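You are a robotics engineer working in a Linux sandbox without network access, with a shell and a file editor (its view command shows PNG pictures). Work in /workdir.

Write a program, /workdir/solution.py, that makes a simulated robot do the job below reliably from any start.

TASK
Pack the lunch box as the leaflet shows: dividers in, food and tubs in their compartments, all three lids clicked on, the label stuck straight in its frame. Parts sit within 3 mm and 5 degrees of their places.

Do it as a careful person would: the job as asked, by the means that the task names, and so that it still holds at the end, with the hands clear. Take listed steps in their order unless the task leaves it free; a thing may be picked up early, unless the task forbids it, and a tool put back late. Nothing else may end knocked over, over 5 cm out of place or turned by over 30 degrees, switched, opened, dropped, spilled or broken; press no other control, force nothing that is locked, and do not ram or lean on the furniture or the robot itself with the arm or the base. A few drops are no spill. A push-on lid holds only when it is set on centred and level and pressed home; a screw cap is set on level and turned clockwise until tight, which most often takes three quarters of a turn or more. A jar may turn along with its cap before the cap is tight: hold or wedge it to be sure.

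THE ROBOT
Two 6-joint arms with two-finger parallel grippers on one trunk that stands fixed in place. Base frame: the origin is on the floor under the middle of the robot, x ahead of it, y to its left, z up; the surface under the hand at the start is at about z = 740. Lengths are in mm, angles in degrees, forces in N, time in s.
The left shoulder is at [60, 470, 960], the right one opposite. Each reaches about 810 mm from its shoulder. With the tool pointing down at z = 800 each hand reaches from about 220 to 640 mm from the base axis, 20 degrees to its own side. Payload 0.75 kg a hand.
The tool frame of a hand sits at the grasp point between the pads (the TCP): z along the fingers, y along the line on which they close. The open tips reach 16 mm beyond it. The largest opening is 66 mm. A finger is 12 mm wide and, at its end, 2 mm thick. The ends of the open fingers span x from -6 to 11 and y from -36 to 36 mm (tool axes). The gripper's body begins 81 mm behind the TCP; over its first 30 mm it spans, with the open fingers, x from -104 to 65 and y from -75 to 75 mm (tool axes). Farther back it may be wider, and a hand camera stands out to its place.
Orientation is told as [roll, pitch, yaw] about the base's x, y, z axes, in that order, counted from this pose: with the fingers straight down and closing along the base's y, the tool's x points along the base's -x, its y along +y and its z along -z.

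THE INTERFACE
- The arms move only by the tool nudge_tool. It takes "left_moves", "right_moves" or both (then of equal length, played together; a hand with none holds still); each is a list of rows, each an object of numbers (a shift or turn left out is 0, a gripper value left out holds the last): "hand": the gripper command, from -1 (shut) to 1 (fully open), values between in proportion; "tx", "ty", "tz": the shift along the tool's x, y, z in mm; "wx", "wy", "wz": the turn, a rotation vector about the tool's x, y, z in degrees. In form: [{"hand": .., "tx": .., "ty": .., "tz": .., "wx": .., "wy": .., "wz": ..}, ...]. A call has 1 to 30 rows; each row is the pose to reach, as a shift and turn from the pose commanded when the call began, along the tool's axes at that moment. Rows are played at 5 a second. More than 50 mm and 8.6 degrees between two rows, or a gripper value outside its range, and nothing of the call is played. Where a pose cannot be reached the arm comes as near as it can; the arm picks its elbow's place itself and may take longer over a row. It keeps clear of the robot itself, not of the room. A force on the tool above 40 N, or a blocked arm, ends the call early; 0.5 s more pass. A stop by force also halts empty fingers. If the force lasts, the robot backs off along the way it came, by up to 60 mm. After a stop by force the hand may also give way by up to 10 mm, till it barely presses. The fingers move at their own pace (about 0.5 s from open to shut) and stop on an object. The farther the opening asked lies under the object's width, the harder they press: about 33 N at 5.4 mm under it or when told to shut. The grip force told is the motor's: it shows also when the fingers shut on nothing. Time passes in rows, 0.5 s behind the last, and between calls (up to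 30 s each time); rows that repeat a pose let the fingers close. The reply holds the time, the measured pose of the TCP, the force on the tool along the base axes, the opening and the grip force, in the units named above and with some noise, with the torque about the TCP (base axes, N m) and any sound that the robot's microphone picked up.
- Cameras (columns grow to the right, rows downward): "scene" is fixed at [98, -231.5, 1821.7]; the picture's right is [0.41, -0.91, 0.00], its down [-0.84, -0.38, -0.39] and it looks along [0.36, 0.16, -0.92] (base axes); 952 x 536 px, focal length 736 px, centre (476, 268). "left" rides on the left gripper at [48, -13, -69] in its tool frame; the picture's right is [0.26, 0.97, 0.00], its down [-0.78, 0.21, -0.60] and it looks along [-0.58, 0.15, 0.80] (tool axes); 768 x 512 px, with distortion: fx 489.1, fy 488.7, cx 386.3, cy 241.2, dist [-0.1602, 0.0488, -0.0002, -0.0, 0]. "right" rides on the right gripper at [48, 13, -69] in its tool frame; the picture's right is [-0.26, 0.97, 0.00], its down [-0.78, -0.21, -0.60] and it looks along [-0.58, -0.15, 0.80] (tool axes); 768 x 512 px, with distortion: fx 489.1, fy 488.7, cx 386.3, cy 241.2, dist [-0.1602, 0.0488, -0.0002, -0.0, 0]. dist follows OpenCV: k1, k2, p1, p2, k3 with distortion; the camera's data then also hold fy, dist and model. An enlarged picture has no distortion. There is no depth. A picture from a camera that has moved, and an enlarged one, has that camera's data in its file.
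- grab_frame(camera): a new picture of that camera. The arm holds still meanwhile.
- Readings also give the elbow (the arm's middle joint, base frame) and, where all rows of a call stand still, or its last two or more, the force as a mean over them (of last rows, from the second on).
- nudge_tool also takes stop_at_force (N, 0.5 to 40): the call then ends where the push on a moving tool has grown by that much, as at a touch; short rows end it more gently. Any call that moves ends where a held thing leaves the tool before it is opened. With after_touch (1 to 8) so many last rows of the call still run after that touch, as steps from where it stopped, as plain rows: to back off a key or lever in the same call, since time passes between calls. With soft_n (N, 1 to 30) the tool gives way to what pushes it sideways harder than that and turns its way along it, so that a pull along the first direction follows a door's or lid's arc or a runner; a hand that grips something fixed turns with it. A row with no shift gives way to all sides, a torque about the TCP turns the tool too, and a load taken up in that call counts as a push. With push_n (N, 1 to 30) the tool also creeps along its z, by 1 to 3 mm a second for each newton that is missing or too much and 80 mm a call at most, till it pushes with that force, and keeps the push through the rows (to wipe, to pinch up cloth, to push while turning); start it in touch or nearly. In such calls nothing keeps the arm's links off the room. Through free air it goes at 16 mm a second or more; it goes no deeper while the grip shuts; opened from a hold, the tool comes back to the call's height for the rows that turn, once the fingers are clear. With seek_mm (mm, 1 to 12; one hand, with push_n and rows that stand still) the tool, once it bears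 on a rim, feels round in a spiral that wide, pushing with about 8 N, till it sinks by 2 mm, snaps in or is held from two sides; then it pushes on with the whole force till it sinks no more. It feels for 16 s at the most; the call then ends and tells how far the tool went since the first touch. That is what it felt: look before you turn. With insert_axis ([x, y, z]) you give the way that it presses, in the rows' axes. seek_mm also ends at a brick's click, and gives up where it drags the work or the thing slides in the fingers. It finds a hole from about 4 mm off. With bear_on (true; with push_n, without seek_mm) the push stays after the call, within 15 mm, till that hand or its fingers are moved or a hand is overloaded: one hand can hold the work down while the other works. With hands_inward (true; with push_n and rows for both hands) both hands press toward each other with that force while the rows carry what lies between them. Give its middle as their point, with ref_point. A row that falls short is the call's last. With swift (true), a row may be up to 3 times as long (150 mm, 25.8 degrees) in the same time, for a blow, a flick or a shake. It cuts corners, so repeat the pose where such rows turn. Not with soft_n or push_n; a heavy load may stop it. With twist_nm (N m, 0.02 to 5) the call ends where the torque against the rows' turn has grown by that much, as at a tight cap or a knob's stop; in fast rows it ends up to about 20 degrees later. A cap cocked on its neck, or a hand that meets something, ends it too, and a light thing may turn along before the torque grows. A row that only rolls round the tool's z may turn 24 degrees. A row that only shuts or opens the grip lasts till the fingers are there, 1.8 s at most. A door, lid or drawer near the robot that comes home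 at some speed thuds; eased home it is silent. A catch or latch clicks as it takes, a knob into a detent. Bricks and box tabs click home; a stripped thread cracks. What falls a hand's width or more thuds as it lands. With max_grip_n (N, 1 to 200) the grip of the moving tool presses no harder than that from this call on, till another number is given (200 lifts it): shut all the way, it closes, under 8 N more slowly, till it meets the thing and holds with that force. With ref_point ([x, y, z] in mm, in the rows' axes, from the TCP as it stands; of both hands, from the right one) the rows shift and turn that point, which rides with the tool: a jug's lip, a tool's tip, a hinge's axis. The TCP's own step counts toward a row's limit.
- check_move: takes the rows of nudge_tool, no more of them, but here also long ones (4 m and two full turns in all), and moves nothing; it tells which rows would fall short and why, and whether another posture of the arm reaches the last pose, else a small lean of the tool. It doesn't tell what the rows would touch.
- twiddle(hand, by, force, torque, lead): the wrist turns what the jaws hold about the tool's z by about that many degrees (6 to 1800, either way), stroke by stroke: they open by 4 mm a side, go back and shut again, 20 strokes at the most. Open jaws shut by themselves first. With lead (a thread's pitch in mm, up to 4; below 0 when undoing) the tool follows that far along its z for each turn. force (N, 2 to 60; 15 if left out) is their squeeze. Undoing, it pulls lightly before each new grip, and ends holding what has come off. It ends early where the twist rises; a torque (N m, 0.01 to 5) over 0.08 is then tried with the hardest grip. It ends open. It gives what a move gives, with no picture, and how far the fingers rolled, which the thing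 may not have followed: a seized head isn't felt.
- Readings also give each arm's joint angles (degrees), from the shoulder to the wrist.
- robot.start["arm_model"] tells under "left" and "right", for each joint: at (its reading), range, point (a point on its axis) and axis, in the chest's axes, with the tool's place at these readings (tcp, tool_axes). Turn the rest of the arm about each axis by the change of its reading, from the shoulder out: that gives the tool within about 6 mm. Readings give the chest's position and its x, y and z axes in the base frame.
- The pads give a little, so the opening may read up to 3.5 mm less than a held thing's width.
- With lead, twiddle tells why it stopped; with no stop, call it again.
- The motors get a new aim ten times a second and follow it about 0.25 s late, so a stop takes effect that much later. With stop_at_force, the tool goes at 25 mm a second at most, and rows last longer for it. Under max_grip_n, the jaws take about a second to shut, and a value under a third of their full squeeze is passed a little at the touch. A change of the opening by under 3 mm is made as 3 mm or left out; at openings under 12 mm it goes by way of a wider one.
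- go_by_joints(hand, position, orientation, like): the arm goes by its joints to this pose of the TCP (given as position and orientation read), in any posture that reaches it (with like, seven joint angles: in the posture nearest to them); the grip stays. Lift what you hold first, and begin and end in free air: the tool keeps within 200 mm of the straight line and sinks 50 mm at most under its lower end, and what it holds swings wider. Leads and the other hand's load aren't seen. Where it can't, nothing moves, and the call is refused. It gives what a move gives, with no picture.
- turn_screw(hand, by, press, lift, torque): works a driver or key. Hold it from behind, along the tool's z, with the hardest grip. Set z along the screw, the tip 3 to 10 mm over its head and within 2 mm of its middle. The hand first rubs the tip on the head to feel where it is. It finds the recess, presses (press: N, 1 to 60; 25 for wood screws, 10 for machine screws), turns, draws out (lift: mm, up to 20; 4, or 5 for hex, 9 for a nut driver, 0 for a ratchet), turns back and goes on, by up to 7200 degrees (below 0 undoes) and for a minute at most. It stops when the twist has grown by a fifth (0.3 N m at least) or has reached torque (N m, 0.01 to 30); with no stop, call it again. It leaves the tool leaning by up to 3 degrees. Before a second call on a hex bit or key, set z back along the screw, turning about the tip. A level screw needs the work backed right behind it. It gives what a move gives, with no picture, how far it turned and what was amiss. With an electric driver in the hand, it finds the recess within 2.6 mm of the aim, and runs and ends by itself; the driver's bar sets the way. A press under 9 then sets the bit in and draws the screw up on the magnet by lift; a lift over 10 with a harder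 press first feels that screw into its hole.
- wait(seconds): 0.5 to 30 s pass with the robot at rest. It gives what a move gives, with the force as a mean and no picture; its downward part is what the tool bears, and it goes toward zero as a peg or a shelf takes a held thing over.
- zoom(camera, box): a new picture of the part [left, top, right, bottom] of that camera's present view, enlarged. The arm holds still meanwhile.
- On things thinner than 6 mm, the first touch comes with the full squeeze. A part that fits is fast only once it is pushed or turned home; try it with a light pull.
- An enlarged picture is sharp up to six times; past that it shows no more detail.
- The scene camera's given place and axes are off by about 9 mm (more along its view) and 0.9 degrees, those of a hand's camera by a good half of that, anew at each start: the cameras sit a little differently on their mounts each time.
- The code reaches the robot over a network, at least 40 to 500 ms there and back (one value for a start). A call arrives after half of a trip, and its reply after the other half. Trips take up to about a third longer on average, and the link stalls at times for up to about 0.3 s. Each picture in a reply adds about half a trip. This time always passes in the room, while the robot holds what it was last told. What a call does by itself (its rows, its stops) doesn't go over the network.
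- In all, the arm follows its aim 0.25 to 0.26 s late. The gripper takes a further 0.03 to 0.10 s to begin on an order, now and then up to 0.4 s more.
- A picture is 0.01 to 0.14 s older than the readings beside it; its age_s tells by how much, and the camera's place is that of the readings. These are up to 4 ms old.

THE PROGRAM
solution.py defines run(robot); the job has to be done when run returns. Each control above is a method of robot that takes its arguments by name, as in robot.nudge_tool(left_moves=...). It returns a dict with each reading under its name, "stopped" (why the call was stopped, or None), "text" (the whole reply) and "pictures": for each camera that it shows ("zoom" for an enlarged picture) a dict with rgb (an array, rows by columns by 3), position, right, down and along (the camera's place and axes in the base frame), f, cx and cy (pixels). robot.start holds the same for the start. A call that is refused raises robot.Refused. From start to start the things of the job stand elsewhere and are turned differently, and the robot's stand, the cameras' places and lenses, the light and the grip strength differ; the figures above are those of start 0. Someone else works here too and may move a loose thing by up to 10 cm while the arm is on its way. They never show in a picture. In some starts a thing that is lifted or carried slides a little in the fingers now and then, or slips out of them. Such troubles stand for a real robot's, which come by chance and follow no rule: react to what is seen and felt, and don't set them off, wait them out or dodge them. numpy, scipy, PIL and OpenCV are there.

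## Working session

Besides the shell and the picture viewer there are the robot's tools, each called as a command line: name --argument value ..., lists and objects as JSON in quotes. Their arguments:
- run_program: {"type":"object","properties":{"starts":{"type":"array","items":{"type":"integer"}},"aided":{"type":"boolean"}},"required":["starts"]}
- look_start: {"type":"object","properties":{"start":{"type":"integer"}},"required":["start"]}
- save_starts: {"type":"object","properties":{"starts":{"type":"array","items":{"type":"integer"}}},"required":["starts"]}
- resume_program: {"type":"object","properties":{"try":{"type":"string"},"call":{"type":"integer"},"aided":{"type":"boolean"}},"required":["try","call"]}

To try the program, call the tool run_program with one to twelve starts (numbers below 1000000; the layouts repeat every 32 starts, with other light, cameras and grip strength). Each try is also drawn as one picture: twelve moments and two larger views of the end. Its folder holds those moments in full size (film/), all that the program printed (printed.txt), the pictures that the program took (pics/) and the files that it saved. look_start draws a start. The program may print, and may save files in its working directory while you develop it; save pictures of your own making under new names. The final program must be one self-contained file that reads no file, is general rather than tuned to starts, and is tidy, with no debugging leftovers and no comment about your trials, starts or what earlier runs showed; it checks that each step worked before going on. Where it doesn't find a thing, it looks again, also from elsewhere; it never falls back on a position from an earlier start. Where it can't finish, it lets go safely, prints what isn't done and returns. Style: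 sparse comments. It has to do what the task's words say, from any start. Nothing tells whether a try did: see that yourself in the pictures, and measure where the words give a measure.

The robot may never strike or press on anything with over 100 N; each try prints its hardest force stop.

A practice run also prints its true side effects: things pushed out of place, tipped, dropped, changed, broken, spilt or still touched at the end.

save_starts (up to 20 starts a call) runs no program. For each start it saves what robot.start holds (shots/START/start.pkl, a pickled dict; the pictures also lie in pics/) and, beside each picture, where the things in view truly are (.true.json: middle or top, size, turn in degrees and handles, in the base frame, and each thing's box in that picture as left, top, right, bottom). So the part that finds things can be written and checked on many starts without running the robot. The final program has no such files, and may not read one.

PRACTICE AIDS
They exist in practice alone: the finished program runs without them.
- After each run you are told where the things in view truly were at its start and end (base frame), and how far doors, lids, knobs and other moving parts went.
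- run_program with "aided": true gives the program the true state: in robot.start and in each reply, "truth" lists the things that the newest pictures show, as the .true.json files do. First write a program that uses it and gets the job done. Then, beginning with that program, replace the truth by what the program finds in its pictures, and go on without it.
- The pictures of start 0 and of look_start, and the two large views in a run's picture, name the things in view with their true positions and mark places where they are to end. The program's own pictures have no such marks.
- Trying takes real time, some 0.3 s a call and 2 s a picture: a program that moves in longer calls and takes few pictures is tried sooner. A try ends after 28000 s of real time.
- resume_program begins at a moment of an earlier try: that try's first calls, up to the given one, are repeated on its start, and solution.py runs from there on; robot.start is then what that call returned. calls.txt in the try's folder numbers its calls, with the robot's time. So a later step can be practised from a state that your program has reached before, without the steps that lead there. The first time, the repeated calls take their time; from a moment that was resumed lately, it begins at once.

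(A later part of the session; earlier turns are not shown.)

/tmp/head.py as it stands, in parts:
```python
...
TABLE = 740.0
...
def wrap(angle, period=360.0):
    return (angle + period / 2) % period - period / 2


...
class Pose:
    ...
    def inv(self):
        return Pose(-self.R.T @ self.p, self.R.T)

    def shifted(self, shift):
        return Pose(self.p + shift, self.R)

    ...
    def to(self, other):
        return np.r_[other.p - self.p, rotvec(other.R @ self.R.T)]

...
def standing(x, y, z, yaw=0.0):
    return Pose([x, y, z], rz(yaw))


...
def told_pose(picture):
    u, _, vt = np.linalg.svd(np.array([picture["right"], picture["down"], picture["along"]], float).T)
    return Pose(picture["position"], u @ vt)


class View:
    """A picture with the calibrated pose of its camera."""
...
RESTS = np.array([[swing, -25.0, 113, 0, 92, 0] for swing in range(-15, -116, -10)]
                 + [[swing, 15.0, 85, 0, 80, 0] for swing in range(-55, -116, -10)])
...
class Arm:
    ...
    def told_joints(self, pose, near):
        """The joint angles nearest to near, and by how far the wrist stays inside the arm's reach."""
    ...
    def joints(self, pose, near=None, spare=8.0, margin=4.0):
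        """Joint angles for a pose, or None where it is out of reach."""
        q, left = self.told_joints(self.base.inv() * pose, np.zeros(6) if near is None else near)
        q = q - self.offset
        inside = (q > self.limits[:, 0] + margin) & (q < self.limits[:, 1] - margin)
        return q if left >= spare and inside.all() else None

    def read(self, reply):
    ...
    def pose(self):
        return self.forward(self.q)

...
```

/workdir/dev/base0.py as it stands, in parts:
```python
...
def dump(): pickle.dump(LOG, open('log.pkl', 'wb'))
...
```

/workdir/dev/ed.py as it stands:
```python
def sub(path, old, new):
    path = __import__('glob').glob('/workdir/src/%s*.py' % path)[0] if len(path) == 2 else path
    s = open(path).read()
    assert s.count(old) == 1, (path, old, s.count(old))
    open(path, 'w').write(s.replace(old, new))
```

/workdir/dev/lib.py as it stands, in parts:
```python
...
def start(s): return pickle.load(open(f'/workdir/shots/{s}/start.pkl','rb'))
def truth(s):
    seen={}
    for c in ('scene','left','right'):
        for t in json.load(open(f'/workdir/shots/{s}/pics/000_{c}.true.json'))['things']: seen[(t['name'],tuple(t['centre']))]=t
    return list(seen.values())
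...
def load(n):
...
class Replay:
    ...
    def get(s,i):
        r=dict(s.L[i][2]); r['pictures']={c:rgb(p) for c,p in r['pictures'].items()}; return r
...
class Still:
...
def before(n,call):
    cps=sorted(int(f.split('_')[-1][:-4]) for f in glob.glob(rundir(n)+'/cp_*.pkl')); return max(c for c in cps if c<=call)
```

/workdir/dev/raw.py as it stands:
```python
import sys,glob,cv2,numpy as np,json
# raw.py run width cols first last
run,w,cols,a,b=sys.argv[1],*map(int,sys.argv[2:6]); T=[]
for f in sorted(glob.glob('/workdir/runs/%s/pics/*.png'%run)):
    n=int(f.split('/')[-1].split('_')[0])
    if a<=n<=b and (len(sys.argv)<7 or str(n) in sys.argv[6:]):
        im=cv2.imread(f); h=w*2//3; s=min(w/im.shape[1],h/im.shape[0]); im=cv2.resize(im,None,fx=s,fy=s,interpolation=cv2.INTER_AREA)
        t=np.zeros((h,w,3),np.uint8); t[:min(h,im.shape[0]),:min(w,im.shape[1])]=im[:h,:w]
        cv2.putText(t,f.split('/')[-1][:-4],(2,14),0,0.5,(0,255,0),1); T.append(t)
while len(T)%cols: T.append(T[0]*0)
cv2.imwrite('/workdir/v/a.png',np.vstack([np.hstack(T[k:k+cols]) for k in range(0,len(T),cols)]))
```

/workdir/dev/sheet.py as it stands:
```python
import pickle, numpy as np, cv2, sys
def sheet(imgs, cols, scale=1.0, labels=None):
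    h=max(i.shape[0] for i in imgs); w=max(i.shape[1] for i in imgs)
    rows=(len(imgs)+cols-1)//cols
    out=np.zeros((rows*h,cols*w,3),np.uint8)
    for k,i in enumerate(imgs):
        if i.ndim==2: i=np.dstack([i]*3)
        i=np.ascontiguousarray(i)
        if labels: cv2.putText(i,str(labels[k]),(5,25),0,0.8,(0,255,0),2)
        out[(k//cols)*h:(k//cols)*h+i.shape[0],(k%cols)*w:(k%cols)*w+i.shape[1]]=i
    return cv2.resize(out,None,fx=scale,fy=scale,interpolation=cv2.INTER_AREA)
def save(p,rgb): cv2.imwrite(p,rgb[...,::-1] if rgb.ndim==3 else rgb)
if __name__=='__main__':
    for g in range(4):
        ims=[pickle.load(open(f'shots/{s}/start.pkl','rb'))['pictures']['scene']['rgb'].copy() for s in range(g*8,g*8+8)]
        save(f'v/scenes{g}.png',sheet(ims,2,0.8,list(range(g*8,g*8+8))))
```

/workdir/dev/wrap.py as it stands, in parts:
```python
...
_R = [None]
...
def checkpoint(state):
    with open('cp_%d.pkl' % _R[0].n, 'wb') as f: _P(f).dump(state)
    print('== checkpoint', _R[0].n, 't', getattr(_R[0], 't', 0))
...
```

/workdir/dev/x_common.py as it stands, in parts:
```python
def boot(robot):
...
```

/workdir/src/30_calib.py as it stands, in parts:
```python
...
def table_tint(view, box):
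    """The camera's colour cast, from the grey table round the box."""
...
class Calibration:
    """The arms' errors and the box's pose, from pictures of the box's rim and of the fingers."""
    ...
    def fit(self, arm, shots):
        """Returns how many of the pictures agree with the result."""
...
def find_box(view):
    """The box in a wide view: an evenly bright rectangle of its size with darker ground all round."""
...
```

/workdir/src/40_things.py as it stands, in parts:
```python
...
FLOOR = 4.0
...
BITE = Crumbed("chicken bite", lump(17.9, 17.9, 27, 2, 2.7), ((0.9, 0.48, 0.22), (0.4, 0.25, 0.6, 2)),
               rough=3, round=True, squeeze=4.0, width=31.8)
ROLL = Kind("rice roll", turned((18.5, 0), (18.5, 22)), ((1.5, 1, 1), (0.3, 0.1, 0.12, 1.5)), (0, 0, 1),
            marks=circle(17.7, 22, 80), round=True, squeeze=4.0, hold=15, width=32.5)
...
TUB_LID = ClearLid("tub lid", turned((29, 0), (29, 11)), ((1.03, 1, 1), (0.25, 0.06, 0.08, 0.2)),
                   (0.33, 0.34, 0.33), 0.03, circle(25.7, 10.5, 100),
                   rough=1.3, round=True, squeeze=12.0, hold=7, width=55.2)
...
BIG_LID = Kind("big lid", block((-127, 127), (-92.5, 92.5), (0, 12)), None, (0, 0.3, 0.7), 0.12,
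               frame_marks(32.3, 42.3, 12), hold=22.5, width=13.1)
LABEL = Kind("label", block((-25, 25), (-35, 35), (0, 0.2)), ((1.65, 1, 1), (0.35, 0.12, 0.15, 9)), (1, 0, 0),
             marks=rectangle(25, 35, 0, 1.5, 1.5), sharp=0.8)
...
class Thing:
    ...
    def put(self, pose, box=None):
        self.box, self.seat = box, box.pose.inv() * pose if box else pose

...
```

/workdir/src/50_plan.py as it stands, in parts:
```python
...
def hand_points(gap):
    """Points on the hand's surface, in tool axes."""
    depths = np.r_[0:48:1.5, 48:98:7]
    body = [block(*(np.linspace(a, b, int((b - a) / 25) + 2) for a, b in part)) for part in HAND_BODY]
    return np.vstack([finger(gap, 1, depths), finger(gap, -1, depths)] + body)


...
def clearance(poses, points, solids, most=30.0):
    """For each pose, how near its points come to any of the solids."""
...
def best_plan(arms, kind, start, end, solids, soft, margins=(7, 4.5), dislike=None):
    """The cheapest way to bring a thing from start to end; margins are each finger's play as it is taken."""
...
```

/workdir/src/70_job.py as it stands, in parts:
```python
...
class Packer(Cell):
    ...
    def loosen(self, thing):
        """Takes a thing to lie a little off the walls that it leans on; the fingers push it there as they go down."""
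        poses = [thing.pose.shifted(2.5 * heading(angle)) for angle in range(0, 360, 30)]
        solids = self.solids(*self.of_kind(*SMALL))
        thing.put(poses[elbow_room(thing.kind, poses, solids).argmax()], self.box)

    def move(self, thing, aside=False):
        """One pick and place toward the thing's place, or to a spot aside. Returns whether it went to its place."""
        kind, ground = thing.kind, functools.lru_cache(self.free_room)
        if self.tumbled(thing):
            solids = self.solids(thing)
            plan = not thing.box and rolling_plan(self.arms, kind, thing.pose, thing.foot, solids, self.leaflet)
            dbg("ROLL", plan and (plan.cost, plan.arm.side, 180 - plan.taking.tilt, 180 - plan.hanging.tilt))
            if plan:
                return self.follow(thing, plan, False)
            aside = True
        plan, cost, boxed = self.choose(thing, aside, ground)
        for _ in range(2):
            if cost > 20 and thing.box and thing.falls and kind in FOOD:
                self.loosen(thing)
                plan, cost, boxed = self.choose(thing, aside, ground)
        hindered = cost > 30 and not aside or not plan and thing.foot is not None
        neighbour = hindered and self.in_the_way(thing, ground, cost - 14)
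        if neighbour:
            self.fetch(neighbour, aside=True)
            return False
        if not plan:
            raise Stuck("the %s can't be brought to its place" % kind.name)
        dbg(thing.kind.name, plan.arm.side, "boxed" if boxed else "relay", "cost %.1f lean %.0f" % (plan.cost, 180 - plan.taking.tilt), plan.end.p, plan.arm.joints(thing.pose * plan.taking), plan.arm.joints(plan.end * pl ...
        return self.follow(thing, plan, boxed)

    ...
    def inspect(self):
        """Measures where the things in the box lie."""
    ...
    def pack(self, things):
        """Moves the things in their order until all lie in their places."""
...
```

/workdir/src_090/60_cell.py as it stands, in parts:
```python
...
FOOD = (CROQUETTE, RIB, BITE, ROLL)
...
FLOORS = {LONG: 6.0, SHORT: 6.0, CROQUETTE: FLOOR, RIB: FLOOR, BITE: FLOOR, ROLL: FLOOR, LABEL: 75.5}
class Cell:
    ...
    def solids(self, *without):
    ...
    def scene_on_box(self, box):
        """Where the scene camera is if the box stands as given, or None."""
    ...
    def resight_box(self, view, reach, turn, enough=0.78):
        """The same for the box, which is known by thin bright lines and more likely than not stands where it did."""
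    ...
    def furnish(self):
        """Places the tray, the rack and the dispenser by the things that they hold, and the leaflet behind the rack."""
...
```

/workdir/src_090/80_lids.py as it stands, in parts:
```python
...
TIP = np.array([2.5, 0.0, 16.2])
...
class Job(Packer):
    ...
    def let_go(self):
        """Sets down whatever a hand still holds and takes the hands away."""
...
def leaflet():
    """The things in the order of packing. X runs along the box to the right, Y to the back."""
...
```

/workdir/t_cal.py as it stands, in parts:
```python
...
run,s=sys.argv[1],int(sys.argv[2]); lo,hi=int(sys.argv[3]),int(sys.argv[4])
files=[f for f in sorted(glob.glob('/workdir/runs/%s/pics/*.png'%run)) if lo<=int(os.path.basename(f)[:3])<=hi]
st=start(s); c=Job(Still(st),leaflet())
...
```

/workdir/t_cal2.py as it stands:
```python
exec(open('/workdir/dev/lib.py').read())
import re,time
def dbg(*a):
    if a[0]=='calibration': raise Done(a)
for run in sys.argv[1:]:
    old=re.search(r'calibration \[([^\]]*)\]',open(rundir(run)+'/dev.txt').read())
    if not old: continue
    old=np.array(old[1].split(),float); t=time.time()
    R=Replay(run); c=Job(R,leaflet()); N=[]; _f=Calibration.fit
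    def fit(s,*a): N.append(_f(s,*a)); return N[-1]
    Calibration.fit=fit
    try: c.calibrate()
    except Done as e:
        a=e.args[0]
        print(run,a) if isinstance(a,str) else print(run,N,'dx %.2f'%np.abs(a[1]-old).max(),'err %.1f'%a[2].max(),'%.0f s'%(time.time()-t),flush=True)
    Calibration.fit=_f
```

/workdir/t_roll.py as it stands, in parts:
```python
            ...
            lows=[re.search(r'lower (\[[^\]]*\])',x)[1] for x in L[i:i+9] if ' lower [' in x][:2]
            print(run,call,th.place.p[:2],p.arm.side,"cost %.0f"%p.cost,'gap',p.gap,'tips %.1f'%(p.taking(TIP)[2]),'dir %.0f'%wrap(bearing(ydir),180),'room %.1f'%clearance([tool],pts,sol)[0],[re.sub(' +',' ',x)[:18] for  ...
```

```bash
cd /workdir && sed -i 's/^for run in sys.argv/if os.environ.get("V"):\n    _u=Calibration.update\n    def upd(s,a):\n        b=[k[1] for k in s.sightings if k[0] is a]; _u(s,a); print("   ",a.side,b,[k[1] for k in s.sightings if k[0] is a],np.linalg.norm(s.errors(s.x),axis=1).round(1))\n    Calibration.update=upd\nfor run in sys.argv/' t_cal2.py; V=1 OMP_NUM_THREADS=1 python3 t_cal2.py 093_start346 > /tmp/a.txt & V=1 OMP_NUM_THREADS=1 python3 t_cal2.py 090_start330 > /tmp/b.txt; wait; cat /tmp/a.txt /tmp/b.txt | cut -c1-170; for r in 093_start346 090_start330 090_start331 090_start333; do grep -A1 calibration runs/$r/dev.txt | tr -d '\n' | sed -E 's/^[^]]*\][^]]*\] (\[[^]]*\]).*/\1\n/'; done
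```

```text
    right [] [] [0.2]
    right [0, 1, 2, 3, 4, 5, 6] [0, 1, 2, 3, 4, 5, 6] [0.5 1.6 2.1 0.8 2.2 1.8 0.9 0.7]
    right [0, 1, 2, 3, 4, 5, 6] [0, 1, 2, 3, 4, 5, 6] [0.6 1.8 1.7 0.3 1.  1.5 1.8 0.7]
    right [0, 1, 2, 3, 4, 5, 6] [0, 1, 2, 3, 4, 5, 6] [0.6 1.8 1.7 0.3 0.9 1.5 1.8 0.7]
    right [0, 1, 2, 3, 4, 5, 6] [0, 1, 2, 3, 4, 5, 6] [0.6 1.8 1.7 0.3 0.9 1.5 1.8 0.7]
    left [] [] [0.6 1.8 1.7 0.3 0.9 1.5 1.8 0.7 0.1]
    left [0, 1, 2, 3, 4] [0, 1, 2, 3, 4] [0.6 1.8 1.6 0.3 0.9 1.5 1.8 0.5 0.4 0.7 0.8 0.8 0.7 1.6]
    left [0, 1, 2, 3, 4] [0, 1, 2, 3, 4] [0.6 1.8 1.6 0.3 0.9 1.5 1.8 0.7 0.4 0.8 0.8 1.  0.7 1.6]
    left [0, 1, 2, 3, 4] [0, 1, 2, 3, 4] [0.6 1.8 1.6 0.3 0.9 1.5 1.8 0.6 0.4 0.6 0.8 1.  0.7 1.6]
    left [0, 1, 2, 3, 4] [0, 1, 2, 3, 4] [0.6 1.8 1.6 0.3 0.9 1.5 1.8 0.6 0.4 0.7 0.8 1.  0.7 1.6]
093_start346 [np.int64(7), np.int64(5)] dx 1.41 err 1.8 18 s
    right [] [] [0.2]
    right [1, 4, 5, 6] [1, 4, 5, 6] [ 1.1  0.9 62.6  1.8  0.8]
    right [1, 2, 3, 4, 5, 6] [1, 2, 3, 4, 5, 6] [1.6 2.4 3.7 2.  1.6 1.5 0.9]
    right [1, 2, 3, 4, 5, 6] [1, 2, 4, 5, 6] [0.9 1.6 1.7 1.2 1.5 0.9]
    right [1, 2, 4, 5, 6] [1, 2, 4, 5, 6] [1.1 1.4 1.7 1.3 1.4 0.8]
    left [] [] [1.1 1.4 1.7 1.3 1.4 0.8 0.3]
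    left [0, 1, 2, 3, 4, 5, 6] [0, 1, 3, 5, 6] [1.1 1.4 1.7 1.3 1.4 1.8 1.6 1.2 1.  0.8 0.8 2.5]
    left [0, 1, 2, 3, 4, 5, 6] [0, 1, 2, 3, 4, 5, 6] [1.  1.4 1.7 1.3 1.4 0.9 1.6 6.7 1.4 0.7 0.8 0.6 0.8 4.2]
    left [0, 1, 2, 3, 4, 5, 6] [0, 1, 2, 3, 4, 5, 6] [1.  1.4 1.7 1.3 1.4 0.8 1.6 7.3 1.5 0.8 0.8 0.7 0.8 4. ]
    left [0, 1, 2, 3, 4, 5, 6] [0, 1, 2, 3, 4, 5, 6] [1.  1.4 1.7 1.3 1.4 0.9 1.6 6.7 1.4 0.7 0.8 0.6 0.8 4.2]
090_start330 [np.int64(5), np.int64(7)] dx 0.08 err 6.7 23 s
[0.57 1.82 1.64 0.3  0.88 1.5  1.79 0.59 0.4  0.59 0.77 0.99 0.69 1.61]
[0.9  1.61 1.74 1.2  1.48 0.91 1.59 6.72 1.44 0.71 0.8  0.64 0.91 4.22]
[0.86 1.07 1.6  1.56 1.3  0.44 2.24 1.   0.86 0.95 0.97 0.74 1.8  1.27]
[2.21 1.87 1.72 0.93 0.53 1.6  1.5  2.33 3.59 0.72 1.15 0.95 1.19 1.75]
```

```bash
cd /workdir && cat > /tmp/s105.txt <<'EOF'
448 419 -152 -93 419 -152 417 -192 421 -111 466 -73 -93 463 -155 -92 398 -71 360 -68 475 -255 440 -234 477 -215 376 -149 371 -231 419 -151 -93
449 327 -167 -103 327 -167 318 -206 336 -128 388 -98 -103 370 -179 -102 322 -82 286 -73 364 -278 371 -242 333 -253 287 -156 268 -236 327 -167 -103
450 349 -174 -85 349 -174 353 -214 346 -134 384 -90 -85 391 -170 -85 278 -99 318 -96 419 -268 381 -252 415 -230 305 -178 312 -258 349 -174 -85
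451 374 -132 -99 374 -132 368 -172 381 -93 431 -59 -99 419 -139 -99 363 -50 325 -43 385 -215 418 -241 425 -203 332 -126 318 -206 375 -133 -100
452 321 -132 -80 320 -132 327 -172 314 -92 351 -45 -80 363 -125 -79 283 -56 243 -62 397 -219 360 -206 391 -181 279 -138 291 -219 322 -132 -80
455 358 -77 -103 358 -78 348 -117 367 -38 419 -7 -103 400 -88 -104 353 8 313 16 402 -150 394 -188 363 -161 315 -67 296 -147 358 -77 -103
456 361 -164 -8 361 -164 401 -169 321 -158 288 -109 -8 366 -121 -8 278 -175 271 -216 468 -116 445 -149 429 -112 355 -207 436 -216 361 -164 -8
457 370 -104 81 371 -104 364 -144 377 -64 425 -31 -101 413 -112 -100 321 -15 360 -21 422 -175 381 -187 415 -214 327 -98 315 -175 371 -104 -99
458 301 -67 -82 301 -68 306 -108 295 -27 332 19 -82 343 -62 -82 266 10 227 4 380 -155 337 -145 370 -117 257 -73 269 -153 301 -69 -82
459 408 -225 103 408 -225 399 -185 418 -264 431 -137 -77 451 -216 -76 366 -152 326 -161 452 -297 490 -307 483 -271 365 -236 384 -315 408 -225 -77
EOF
python3 dev/score2.py /tmp/s105.txt; cat dev/score2.py; python3 dev/raw.py 105_start458 520 3 440 550 447 449 453 465 546 547
```

```text
448 worst as rounded 2.1 roll; best box pose 2.0 [] angle 1.0
449 worst as rounded 2.8 roll; best box pose 2.4 [('rib', [1.8, 1.0]), ('roll', [-1.0, 1.8]), ('bite', [1.4, -1.6]), ('radish', [-1.5, 1.9])] angle 1.0
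450 worst as rounded 1.4 croq; best box pose 1.3 [] angle 0.0
451 worst as rounded 2.0 rib; best box pose 1.9 [] angle 1.0
452 worst as rounded 2.4 bite; best box pose 1.9 [] angle 1.0
455 worst as rounded 2.2 bite; best box pose 1.8 [] angle 1.0
456 worst as rounded 2.5 sauce; best box pose 2.0 [] angle 0.0
457 worst as rounded 2.3 sauce; best box pose 2.2 [('sauce', [-2.2, 0.2])] angle 2.0
458 worst as rounded 5.1 bite; best box pose 4.7 [('bite', [-2.2, 4.1]), ('bite', [-2.3, -0.3])] angle 0.0
459 worst as rounded 2.2 bite; best box pose 1.9 [] angle 1.0
import sys,numpy as np
from scipy.optimize import least_squares
# line: start box(x y yaw) long(x y) short short croq(x y yaw) rib(x y yaw) roll roll bite bite bite radish sauce label(x y yaw)
N=['long','short','short','croq','rib','roll','roll','bite','bite','bite','radish','sauce','label']
W={'long':[(0,0)],'short':[(-40.5,0),(40.5,0)],'croq':[(-81,43.5)],'rib':[(0,43.5)],'bite':[(61.5,61.5),(100.5,61.5),(81,25.5)],'roll':[(-81,-63.5),(-81,-23.5)],'radish':[(0,-43.5)],'sauce':[(81,-43.5)],'label':[(0,0)]}
wrap=lambda a,p:(a+p/2)%p-p/2
for l in open(sys.argv[1]):
    v=list(map(float,l.split()))
    if not v: continue
    s=int(v.pop(0)); b=[v.pop(0) for _ in range(3)]; P=[];A=[]
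    for n in N:
        P.append((v.pop(0),v.pop(0))); A.append(v.pop(0) if n in('croq','rib','label') else None)
    assert not v,s
    P=np.array(P)
    def errs(x,y,yaw):
        c,sn=np.cos(np.radians(yaw)),np.sin(np.radians(yaw)); Q=(P-[x,y])@np.array([[c,-sn],[sn,c]])
        return np.array([min((q-w for w in np.array(W[n],float)),key=np.linalg.norm) for n,q in zip(N,Q)])
    yaw=min((b[2],b[2]+180),key=lambda y:np.abs(errs(b[0],b[1],y)).sum())
    E=errs(b[0],b[1],yaw); d=np.linalg.norm(E,axis=1)
    # the box's pose within the rounding of its numbers that suits the dividers and the parts best
    r=least_squares(lambda x:np.r_[(errs(b[0]+x[0],b[1]+x[1],yaw+x[2])/np.where(np.arange(13)<3,0.5,1.0)[:,None]).ravel(),x/0.29],np.zeros(3),bounds=(-.5,.5)).x
    E2=errs(b[0]+r[0],b[1]+r[1],yaw+r[2]); d2=np.linalg.norm(E2,axis=1)
    print(s,'worst as rounded %.1f %s; best box pose %.1f'%(d.max(),N[d.argmax()],d2.max()),[(n,e.round(1).tolist()) for n,e in zip(N,E2) if np.linalg.norm(e)>2],'angle',max(abs(wrap(a-yaw,180)) for a in A if a is not None))
```

View /workdir/v/a.png

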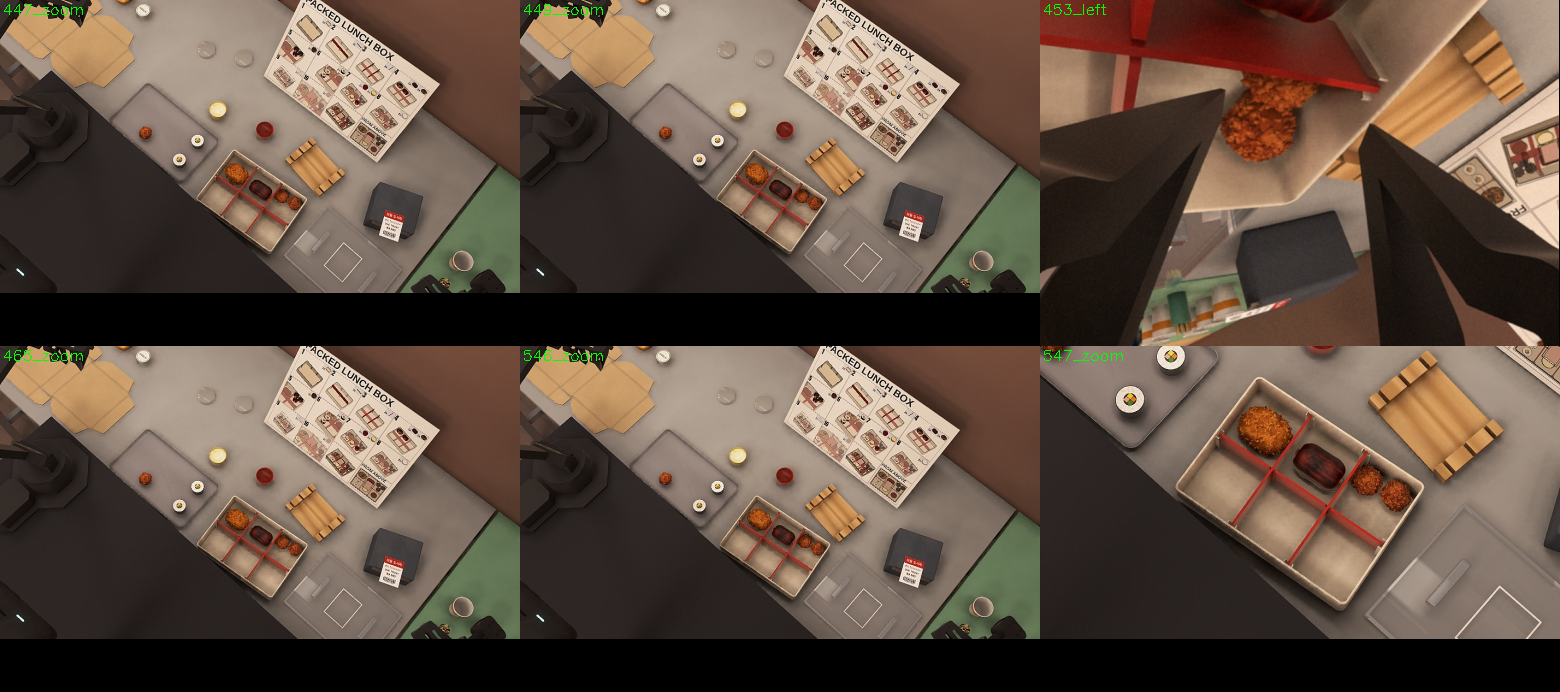

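save_starts --starts '[458]'

```text
shots/458: start.pkl, pics/000_scene.true.json, pics/000_right.true.json, pics/000_left.true.json
```

```bash
cd /workdir && sed -n '/^def leaflet/,$p' src/80_lids.py; sed -n '/def box_view/,/def floor_at/p;/def inside_view/,/^    def [a-z_]*(/p' src/60_cell.py; ls runs/105_start458/pics | grep png | head -24 | tr '\n' ' '; sed -n '395,412p' runs/105_start458/calls.txt | tr '\n' ';'; python3 dev/mine_roll.py "chicken bite" 26 | cut -c1-190 | head -40
```

```text
def leaflet():
    """The things in the order of packing. X runs along the box to the right, Y to the back."""
    return [Thing(LONG), Thing(SHORT, -40.5, yaw=90), Thing(SHORT, 40.5, yaw=90),
            Thing(CROQUETTE, -81, 43.5), Thing(RIB, 0, 43.5),
            Thing(BITE, 61.5, 61.3), Thing(BITE, 100.5, 61.3), Thing(BITE, 81, 25.3),
            Thing(ROLL, -81, -63.5), Thing(ROLL, -81, -23.5),
            Thing(RADISH, 0, -43.5), Thing(SAUCE, 81, -43.5), Thing(TUB_LID), Thing(TUB_LID),
            Thing(BIG_LID, z=BOX[2] - SKIRT), Thing(LABEL)]


def run(robot):
    job = Job(robot, leaflet())
    try:
        job.run()
        print("The lunch box is packed, closed and labelled.")
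    except Exception as reason:
        print("Not finished: %s. Still to do: %s." % (reason, ", ".join(job.undone())))
        job.let_go()
    def box_view(self):
        return self.scene(*self.box_area())

    def track_box(self):
        """A close view of the box; finds it anew if it has been moved."""
        for attempt in range(4):
            view = self.box_view()
            if self.resight_box(view, 12, 4):
                return view
            for arm in self.arms * (attempt == 1):
                self.park(arm)
            self.resight_box(self.scene(self.box.pose.p, 260), 130, 50)
        raise Failed("the box isn't to be found")

    @property
    def overhead(self):
        return looks_down(self.scene_pose.p, self.home)

    def from_above(self, x=0.0):
        """A hand camera's view into the box from above this place along it, or None."""
        for _ in range(2):
            view = self.overlook(self.box.pose([x, 0, 0]), 395, self.box.pose.yaw)
            seen = view and sight_rim(view, self.box.pose, 24, 1.5)
            dbg("   above", view and seen and view.pose.to(seen[0]))
            if seen:
                view.pose = seen[0]
                return view
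        return None

    def inside_view(self):
    def inside_view(self):
        """Tracks the box and returns a view into it from above."""
        """Tracks the box and returns a view into it from above."""
        view = self.track_box()
        view = self.track_box()
        return not self.overhead and self.from_above() or view
        return not self.overhead and self.from_above() or view


    def floor_at(self, p):
    def floor_at(self, p):
000_left.png 000_right.png 000_scene.png 004_scene.png 005_zoom.png 014_right.png 018_right.png 022_right.png 026_right.png 030_right.png 034_right.png 038_right.png 049_left.png 053_left.png 056_left.png 061_left.png 064_left.png 068_left.png 071_left.png 074_zoom.png 075_scene.png 076_zoom.png 085_right.png 088_right.png 395 825.9 s nudge_tool;396 826.8 s nudge_tool;397 827.6 s nudge_tool;398 829.3 s nudge_tool;399 836.0 s nudge_tool;400 836.9 s nudge_tool;401 837.1 s zoom;402 867.4 s zoom;403 897.6 s zoom;404 931.9 s nudge_tool;405 935.0 s nudge_tool;406 935.2 s grab_frame;407 936.4 s nudge_tool;408 937.3 s nudge_tool;409 938.2 s nudge_tool;410 939.0 s nudge_tool;411 940.5 s nudge_tool;412 941.8 s nudge_tool;81 runs 519 moves; 112 regrips
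first placing error pct [0.8 1.4 1.9 2.6 3.4]
after regrip [  0.8   1.3   2.  110.1 110.2] mishaps 17
width first [29.4 30.1 31.7 33.5] regrip [ 0.    0.33 31.   33.1 ]
before [  1.8   2.    2.4   3.5 110.1]
grip z first [-2.7518 -1.71   -0.61    0.39    1.8432] regrip [-1.8214 -1.009  -0.24    0.605   1.0513]
low z regrip [-1.0767 -0.889  -0.105   0.2375  0.678   1.608 ]
073_start262 430 right 14.4 23 low [ 0.76 -1.19 -0.3 ] grip [-0.03 -1.93 -1.  ] 30.4 15 2.2>1.9 []
086_start421 351 right 25.3 10 low [-0.29  0.31  1.63] grip [2.27 1.85 1.75] 0.0 7 111.2>110.2 ['issed the chicken bite']
086_start421 372 right 9.5 24 low [-0.82 -1.15 -1.05] grip [ 1.34  0.79 -0.23] 0.6 3 110.2>110.2 ['issed the chicken bite']
086_start421 390 right 9.5 24 low [ 0.02 -0.64  0.32] grip [0.18 0.45 0.9 ] 0.0 2 110.2>110.2 ['issed the chicken bite']
086_start421 408 right 9.5 24 low [2.33 0.76 1.28] grip [ 1.36 -0.02 -0.67] 0.0 4 110.2>110.2 ['issed the chicken bite']
086_start421 428 right 9.5 24 low [-0.65  0.17  0.16] grip [-0.5  -1.22  0.13] 0.0 5 110.2>110.2 ['issed the chicken bite']
086_start421 450 right 9.5 24 low [-0.25  0.26  0.34] grip [0.42 1.06 0.44] 0.0 2 110.2>110.2 ['issed the chicken bite']
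086_start421 467 right 9.5 24 low [ 0.17 -1.09 -0.9 ] grip [-0.05  0.95  0.7 ] 0.0 4 110.2>110.1 ['issed the chicken bite']
086_start421 485 right 9.5 24 low [ 1.28 -0.06  0.53] grip [-0.46  0.48 -1.58] 0.0 4 110.1>110.1 ['issed the chicken bite']
086_start421 503 right 9.5 24 low [ 0.71 -0.97 -0.5 ] grip [-0.91 -0.93 -1.85] 0.0 6 110.1>110.1 ['issed the chicken bite']
086_start421 525 right 9.5 24 low [1.3  0.42 0.26] grip [-0.02  0.56  0.33] 0.6 4 110.1>110.1 ['issed the chicken bite']
086_start421 545 right 9.5 24 low [0.83 1.06 0.1 ] grip [-0.74 -0.19 -0.04] 0.0 5 110.1>110.1 ['issed the chicken bite']
086_start421 567 right 9.5 24 low [ 2.39 -0.02  1.43] grip [ 1.88  0.49 -0.24] 0.3 3 110.1>110.1 ['issed the chicken bite']
086_start421 587 right 9.5 24 low [1.46 0.11 0.31] grip [-0.46  1.39 -1.01] 0.8 3 110.1>110.1 ['issed the chicken bite']
086_start421 607 right 9.5 24 low [ 1.45  0.29 -0.11] grip [ 0.71  1.35 -0.14] 0.0 3 110.1>110.1 ['issed the chicken bite']
086_start421 627 right 9.5 24 low [ 0.61 -0.43  0.66] grip [ 0.61 -0.32  0.37] 0.6 2 110.1>110.1 ['issed the chicken bite']
086_start421 645 right 9.5 24 low [-0.42 -0.57 -0.56] grip [-0.01 -0.75 -0.44] 0.0 2 110.1>110.1 ['issed the chicken bite']
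089_start421 361 right 16.8 5 low [0.79 1.08 0.2 ] grip [ 0.39  0.28 -1.59] 30.2 4 111.4>5.3 ['icken bite slipped out']
090_start331 404 right 5.5 0 low [2.03 0.54 1.81] grip [-0.59 -0.93 -0.87] 31.6 3 2.2>0.5 []
```

```bash
cd /workdir && ls runs/105_start458/pics | grep png | sed -n '21,40p' | tr '\n' ' '; cat > t_458.py <<'EOF'
exec(open('/workdir/dev/lib.py').read())
def P(f):
    p=json.load(open(f[:-3]+'json')); p['rgb']=cv2.imread(f)[...,::-1].copy(); return p
run,s='105_start458',458
ALL=sorted(glob.glob('/workdir/runs/%s/pics/*.png'%run)); num=lambda f:int(os.path.basename(f).split('_')[0])
files=[f for f in ALL if 4<=num(f)<=74]
st=start(s); c=Job(Still(st),leaflet())
zooms=[f for f in files if 'zoom' in f]
def scene(centre=None,half=None):
    if centre is None:
        c.wide=View(P([f for f in files if 'scene' in f][0]),c.scene_pose); return c.wide
    return View(P(zooms.pop(0)),c.scene_pose,c.scene_white)
c.scene=scene
box=find_box(c.scene()); before=c.scene_on_box(box); c.scene_white=table_tint(c.wide,box)
offset=(c.scene_pose.p-before.p)*[1,1,0]; box,before=box.shifted(offset),before.shifted(offset); c.scene_pose=before
cal=Calibration(c.arms,box)
for arm in c.arms:
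    shots=[(arm.told_joints(told_pose(p)*arm.told_mount.inv(),np.zeros(6))[0],p) for p in map(P,[f for f in files if arm.side in f])]
    print(arm.side,'agree',cal.fit(arm,shots))
after=c.scene_on_box(box); c.box.put(cal.box); c.home=cal.box.p; c.scene_pose=cal.box*box.inv()*after
print('box',cal.box.p,cal.box.yaw)
T=truth(s); used=set()
for t,w in zip(c.things,['long','short','short','croq','rib','bite','bite','bite','roll','roll','radish','sauce','tub lid','tub lid',None,'label']):
    if w:
        x=next(x for x in T if w in x['name'] and id(x) not in used); used.add(id(x))
        t.put(standing(*x['centre'][:2],TABLE+FLOORS.get(t.kind,0),x['yaw']))
c.furnish()
c.things[7].put(standing(235,368,TABLE+FLOOR,0))
for t in c.things[:7]: t.put(c.box.pose*t.place,c.box)
for a in c.arms: a.q=RESTS[5].copy()
for n in (446,464,485,509,531,545,547):
    f=[f for f in ALL if num(f)==n][0]; v=View(P(f),c.scene_pose,c.scene_white)
    ok=c.resight_box(v,130,50) if n==446 else 0; ok=c.resight_box(v,12,4)
    c.inside_view=lambda:v
    _d=dbg; dbg=lambda *a:None; true_seat=lambda t:''; c.inspect(); dbg=_d
    print(n,ok,c.box.pose.p,'%.1f'%c.box.pose.yaw,[t.place.to(t.seat)[:2] for t in c.things[5:7] if t.box])
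    if n in (446,509,547):
        pickle.dump((c.box.pose,[(t.box is not None,t.seat) for t in c.things]),open('/tmp/s458_%d.pkl'%n,'wb'))
        th=c.things[6]; sol=c.solids(th)
        for arm in c.arms:
            p=best_plan([arm],BITE,th.pose,c.box.pose*th.place,sol,c.leaflet,(4,2.5,1))
            if not p: print('   ',arm.side,None); continue
            tool=th.pose*p.taking; B=c.box.pose.R.T
            print('   ',arm.side,'cost %.1f gap %.1f'%(p.cost,p.gap),'z',B@tool.R[:,2],'y',B@tool.R[:,1],'tips %.1f'%p.taking(TIP)[2],'room %.1f'%clearance([tool],hand_points(p.gap),sol)[0],arm.joints(tool))
import dill
EOF
sed -i '$d' t_458.py; time python3 t_458.py 2>&1 | tail -22
```

```text
075_scene.png 076_zoom.png 085_right.png 088_right.png 092_right.png 095_right.png 099_right.png 102_right.png 106_right.png 116_left.png 119_left.png 123_left.png 126_left.png 129_left.png 133_left.png 136_left.png 139_zoom.png 140_zoom.png 141_zoom.png 142_zoom.png box [291.4  -55.68 740.  ] -83.40143850633612
      sight box [283.01 -62.88 740.  ] -83.9 score 1 fit 1.00 vis 1.00 
      sight box [283.01 -62.88 740.  ] -83.9 score 1 fit 1.00 vis 1.00 
446 True [283.01 -62.88 740.  ] -83.9 [array([-1.46,  1.38]), array([-1.78,  5.6 ])]
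    right None
    left None
      sight box [284.48 -63.97 740.  ] -83.9 score 1 fit 1.00 vis 1.00 
464 True [284.48 -63.97 740.  ] -83.9 [array([-1.26,  1.3 ]), array([-1.82,  5.51])]
      sight box [285.46 -65.04 740.  ] -83.7 score 1 fit 1.00 vis 1.00 
485 True [285.46 -65.04 740.  ] -83.7 [array([-1.38,  1.26]), array([-1.9 ,  5.51])]
      sight box [286.25 -65.32 740.  ] -83.5 score 1 fit 1.00 vis 1.00 
509 True [286.25 -65.32 740.  ] -83.5 [array([-1.45,  1.29]), array([-1.84,  5.44])]
    right cost 56.7 gap 36.3 z [ 0.34  0.57 -0.75] y [ 0.69 -0.69 -0.21] tips 16.6 room -0.7 [ 64.82  38.29 104.63 -54.91  51.33 -28.83]
    left None
      sight box [288.11 -67.13 740.  ] -83.4 score 1 fit 1.00 vis 1.00 
531 True [288.11 -67.13 740.  ] -83.4 [array([-1.51,  1.3 ]), array([-1.79,  5.51])]
      sight box [289.68 -68.51 740.  ] -83.3 score 1 fit 1.00 vis 1.00 
545 True [289.68 -68.51 740.  ] -83.3 [array([-1.59,  1.52]), array([-1.85,  5.48])]
      sight box [289.66 -68.55 740.  ] -83.3 score 1 fit 1.00 vis 1.00 
547 True [289.66 -68.55 740.  ] -83.3 [array([-1.6 ,  1.41]), array([-1.84,  5.49])]
    right cost 56.7 gap 36.3 z [ 0.34  0.57 -0.75] y [ 0.69 -0.69 -0.21] tips 16.6 room -0.7 [ 64.16  38.11 105.04 -55.56  50.74 -28.98]
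    left None
real	0m58.720s
user	0m57.485s
sys	0m0.241s
```

```bash
cd /workdir && sed -n '/    def undone/,/^def leaflet/p;/    def make_room/,/^    def [a-z_]*(/p' src/80_lids.py | uniq; python3 - <<'EOF'
s=open('t_458.py').read()
s=s[:s.index("for n in (446")]+'''
f=[f for f in ALL if num(f)==446][0]; v=View(P(f),c.scene_pose,c.scene_white)
_d=dbg; dbg=lambda *a:None; true_seat=lambda t:''
c.resight_box(v,130,50); c.resight_box(v,12,4); c.inside_view=lambda:v; c.inspect(); del c.inside_view, c.scene
w=open('/workdir/dev/wrap.py').read(); exec(w[:w.index('class _Log')].replace('def dbg','def _dbg')); _R[0]=c.robot; c.robot.n=403
os.chdir('/workdir/runs/105_start458'); checkpoint(c); os.chdir('/workdir')
th=c.things[6]
for k in range(3):
    sol=c.solids(th); print(k,th.place.to(th.seat)[:2])
    for arm in c.arms:
        p=best_plan([arm],BITE,th.pose,c.box.pose*th.place,sol,c.leaflet,(4,2.5,1))
        if not p: print('   ',arm.side,None); continue
        tool=th.pose*p.taking; B=c.box.pose.R.T
        print('   ',arm.side,'cost %.1f gap %.1f'%(p.cost,p.gap),'z',B@tool.R[:,2],'y',B@tool.R[:,1],'tips %.1f'%p.taking(TIP)[2],'room %.1f'%clearance([tool],hand_points(p.gap),sol)[0],arm.joints(tool))
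    c.loosen(th)
'''
open('t_458b.py','w').write(s)
EOF
time python3 t_458b.py 2>&1 | tail -12
```

```text
    def make_room(self, contents):
        """Draws the box by its far wall off the robot's platform, if the big lid would meet that."""
        for _ in range(3):
            lack = 13 - PLATFORM.distance(self.box.pose(BIG_LID.hull)).min()
            if lack < 0:
                return
            side = max(np.r_[np.eye(3)[:2], -np.eye(3)[:2]], key=lambda way: self.box.pose.R[0] @ way)
            arm, tool = self.poise(self.box.pose(side * (BOX - 17) + [0, 20 * side[0], BOX[2] - 8]))
            outward = self.box.pose.R @ side
            arm.go(tool, tool.shifted(outward * (lack + 19)), speed=15, free=False)
            dbg("   drawn", lack, tool.to(arm.pose), arm.force)
            arm.go(arm.pose.shifted(-6 * outward), speed=15)
            self.park(arm)
            self.inspect()
            self.pack(contents)

    def close(self):
    def undone(self):
        return [thing.kind.name for thing in self.things
                if thing.kind in (TUB_LID, BIG_LID, LABEL) or thing.miss()[0] > 3 or thing.miss()[1] > 5]

    def let_go(self):
        """Sets down whatever a hand still holds and takes the hands away."""
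        for arm in self.arms:
            try:
                if arm.gap == 0 and arm.width > 0.8:
                    arm.go(arm.pose.up(TABLE + 8 - arm.pose(TIP)[2]), speed=25, free=False, stop_at_force=8)
                    arm.set_gap(min(OPENING, arm.width + 12))
                self.park(arm)
            except (Failed, self.robot.Refused):
                continue

    def run(self):
        contents = [thing for thing in self.things if thing.kind not in (TUB_LID, BIG_LID, LABEL)]
        self.calibrate()
        self.survey()
        self.pack(contents)
        for tub in self.of_kind(RADISH, SAUCE):
            self.cap(tub, contents)
        self.make_room(contents)
        self.close()
        self.stick()

def leaflet():
   scene [-1.94  1.59 -0.6  -0.06 -0.08 -0.02] 374 374
box [291.4  -55.68 740.  ] -83.40143850633612
== checkpoint 403 t 0
0 [-1.78  5.6 ]
    right None
    left None
1 [-2.04  3.11]
    right cost 17.9 gap 36.3 z [ 0.    0.39 -0.92] y [-0.   -0.92 -0.39] tips 11.8 room 0.7 [ 55.18  29.12 113.94 -39.41  25.44  -4.12]
    left cost 46.2 gap 36.3 z [ 0.4   0.46 -0.8 ] y [-0.24  0.89  0.39] tips 12.6 room 0.3 None
2 [-3.51  1.09]
    right cost 11.3 gap 36.3 z [ 0.    0.39 -0.92] y [-0.   -0.92 -0.39] tips 11.8 room 2.7 [ 55.56  29.1  113.98 -39.48  25.57  -3.71]
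    left cost 31.4 gap 39.3 z [ 0.48  0.46 -0.75] y [-0.49  0.85  0.21] tips 11.8 room 1.1 [ 70.38  63.18  51.62 -38.09  33.18  37.23]
real	0m48.584s
user	0m47.557s
sys	0m0.262s
```

```bash
cd /workdir && grep -n "things.remove\|self.things = \|self.things\b.*del" src/*.py; sed -n '/    def stick/,/    def undone/p' src/80_lids.py | tail -32; python3 - <<'EOF'
exec(open('dev/ed.py').read())
sub('70','''            if cost > 20 and thing.box and thing.falls and kind in FOOD:
''','''            if thing.box and kind in FOOD and (cost > 20 if thing.falls else cost > 30 and kind is not ROLL):
''')
EOF
cat > dev/x_458.py <<'EOF'

def run(robot):
    c = boot(robot)
    try:
        for a in c.arms: a.command = a.sent = a.q.copy(); a.gap = a.width
        contents = [t for t in c.things if t.kind not in (TUB_LID, BIG_LID, LABEL)]
        c.inspect()
        c.pack(contents[:8])
        print('DONE')
    except (Failed, robot.Refused) as reason:
        print('FAILED', reason); _tb.print_exc(file=_sys.stdout); c.let_go()
EOF
dev/build.sh -r 105_start458 403 dev/x_common.py dev/x_458.py
```

```text
src/60_cell.py:20:        self.robot, self.things = robot, things
src/80_lids.py:101:                self.things.remove(lid)
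src/80_lids.py:133:                self.things = self.of_kind(LABEL)
    def stick(self):
        label, peeled = self.of_kind(LABEL)[0], False
        for _ in range(4):
            checkpoint(self)
            try:
                self.track_box()
                peeled = peeled and not self.resight(self.scene(label.pose.p, 90), label, 14, 4)
                if not peeled:
                    self.update(label)
                    arm, grip, slope, steep = self.label_plan(label)
                    self.peel(label, arm, grip, slope)
                    peeled = True
                self.lay(label, arm, grip, steep)
                break
            except Mishap as mishap:
                mishap.report()
                self.park(self.right)
                self.park(self.left)
        else:
            raise Failed("the label isn't on the lid")
        self.rub_down()
        view = self.track_box()
        miss = self.label_miss(view, self.frame_seen(view, self.frame()) or self.frame(), 0)
        if norm(miss.p) > 3 or abs(miss.yaw) > 5:
            raise Failed("the label doesn't lie straight in its frame")

    def undone(self):
```

resume_program --try "105_start458" --call 403 --aided true

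```text
start 458: the program ran to its end; ended at 1224 s after 165 calls; force stops 0; side effects: none; picture: runs/108_start458/film.png
truly, at the start (base frame, mm): cream lunch box middle [297.0, -54.0, 765.0], turned -83.0 degrees; long divider middle [521.0, -130.0, 766.0], turned -97.0 degrees; short divider middle [452.0, -121.0, 766.0], turned -97.0 degrees; short divider middle [487.0, -125.0, 766.0], turned -97.0 degrees; small croquette middle [313.0, 365.0, 759.0], turned -88.0 degrees; glazed rib middle [316.0, 266.0, 758.0], turned -88.0 degrees; rice roll slice middle [318.0, 170.0, 755.0], turned -88.0 degrees; rice roll slice middle [242.0, 168.0, 755.0], turned -88.0 degrees; chicken bite middle [235.0, 368.0, 758.0], turned -88.0 degrees; chicken bite middle [237.0, 301.0, 758.0], turned -88.0 degrees; chicken bite middle [238.0, 234.0, 758.0], turned -88.0 degrees; radish tub middle [427.0, 193.0, 755.0], turned 32.0 degrees; sauce tub middle [470.0, 50.0, 755.0], turned 55.0 degrees; lunch box label middle [473.0, -381.0, 815.0], turned -68.0 degrees; round tub lid middle [557.0, 364.0, 745.0], turned 56.0 degrees; round tub lid middle [612.0, 259.0, 745.0], turned 61.0 degrees
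truly, at the end (base frame, mm): cream lunch box middle [288.0, -61.0, 765.0], turned -84.0 degrees; long divider middle [288.0, -61.0, 764.0], turned -84.0 degrees; short divider middle [293.0, -101.0, 764.0], turned -174.0 degrees; short divider middle [284.0, -21.0, 764.0], turned -174.0 degrees; small croquette middle [323.0, 24.0, 759.0], turned -83.0 degrees; glazed rib middle [331.0, -56.0, 758.0], turned -83.0 degrees; rice roll slice middle [318.0, 170.0, 755.0], turned -88.0 degrees; rice roll slice middle [242.0, 168.0, 755.0], turned -88.0 degrees; chicken bite middle [361.0, -153.0, 758.0], turned -18.0 degrees; chicken bite middle [323.0, -139.0, 758.0], turned -55.0 degrees; chicken bite middle [356.0, -115.0, 758.0], turned -114.0 degrees; radish tub middle [427.0, 193.0, 755.0], turned 32.0 degrees; sauce tub middle [470.0, 50.0, 755.0], turned 55.0 degrees; lunch box label middle [473.0, -381.0, 815.0], turned -68.0 degrees; round tub lid middle [557.0, 364.0, 745.0], turned 56.0 degrees; round tub lid middle [612.0, 259.0, 745.0], turned 61.0 degrees
```

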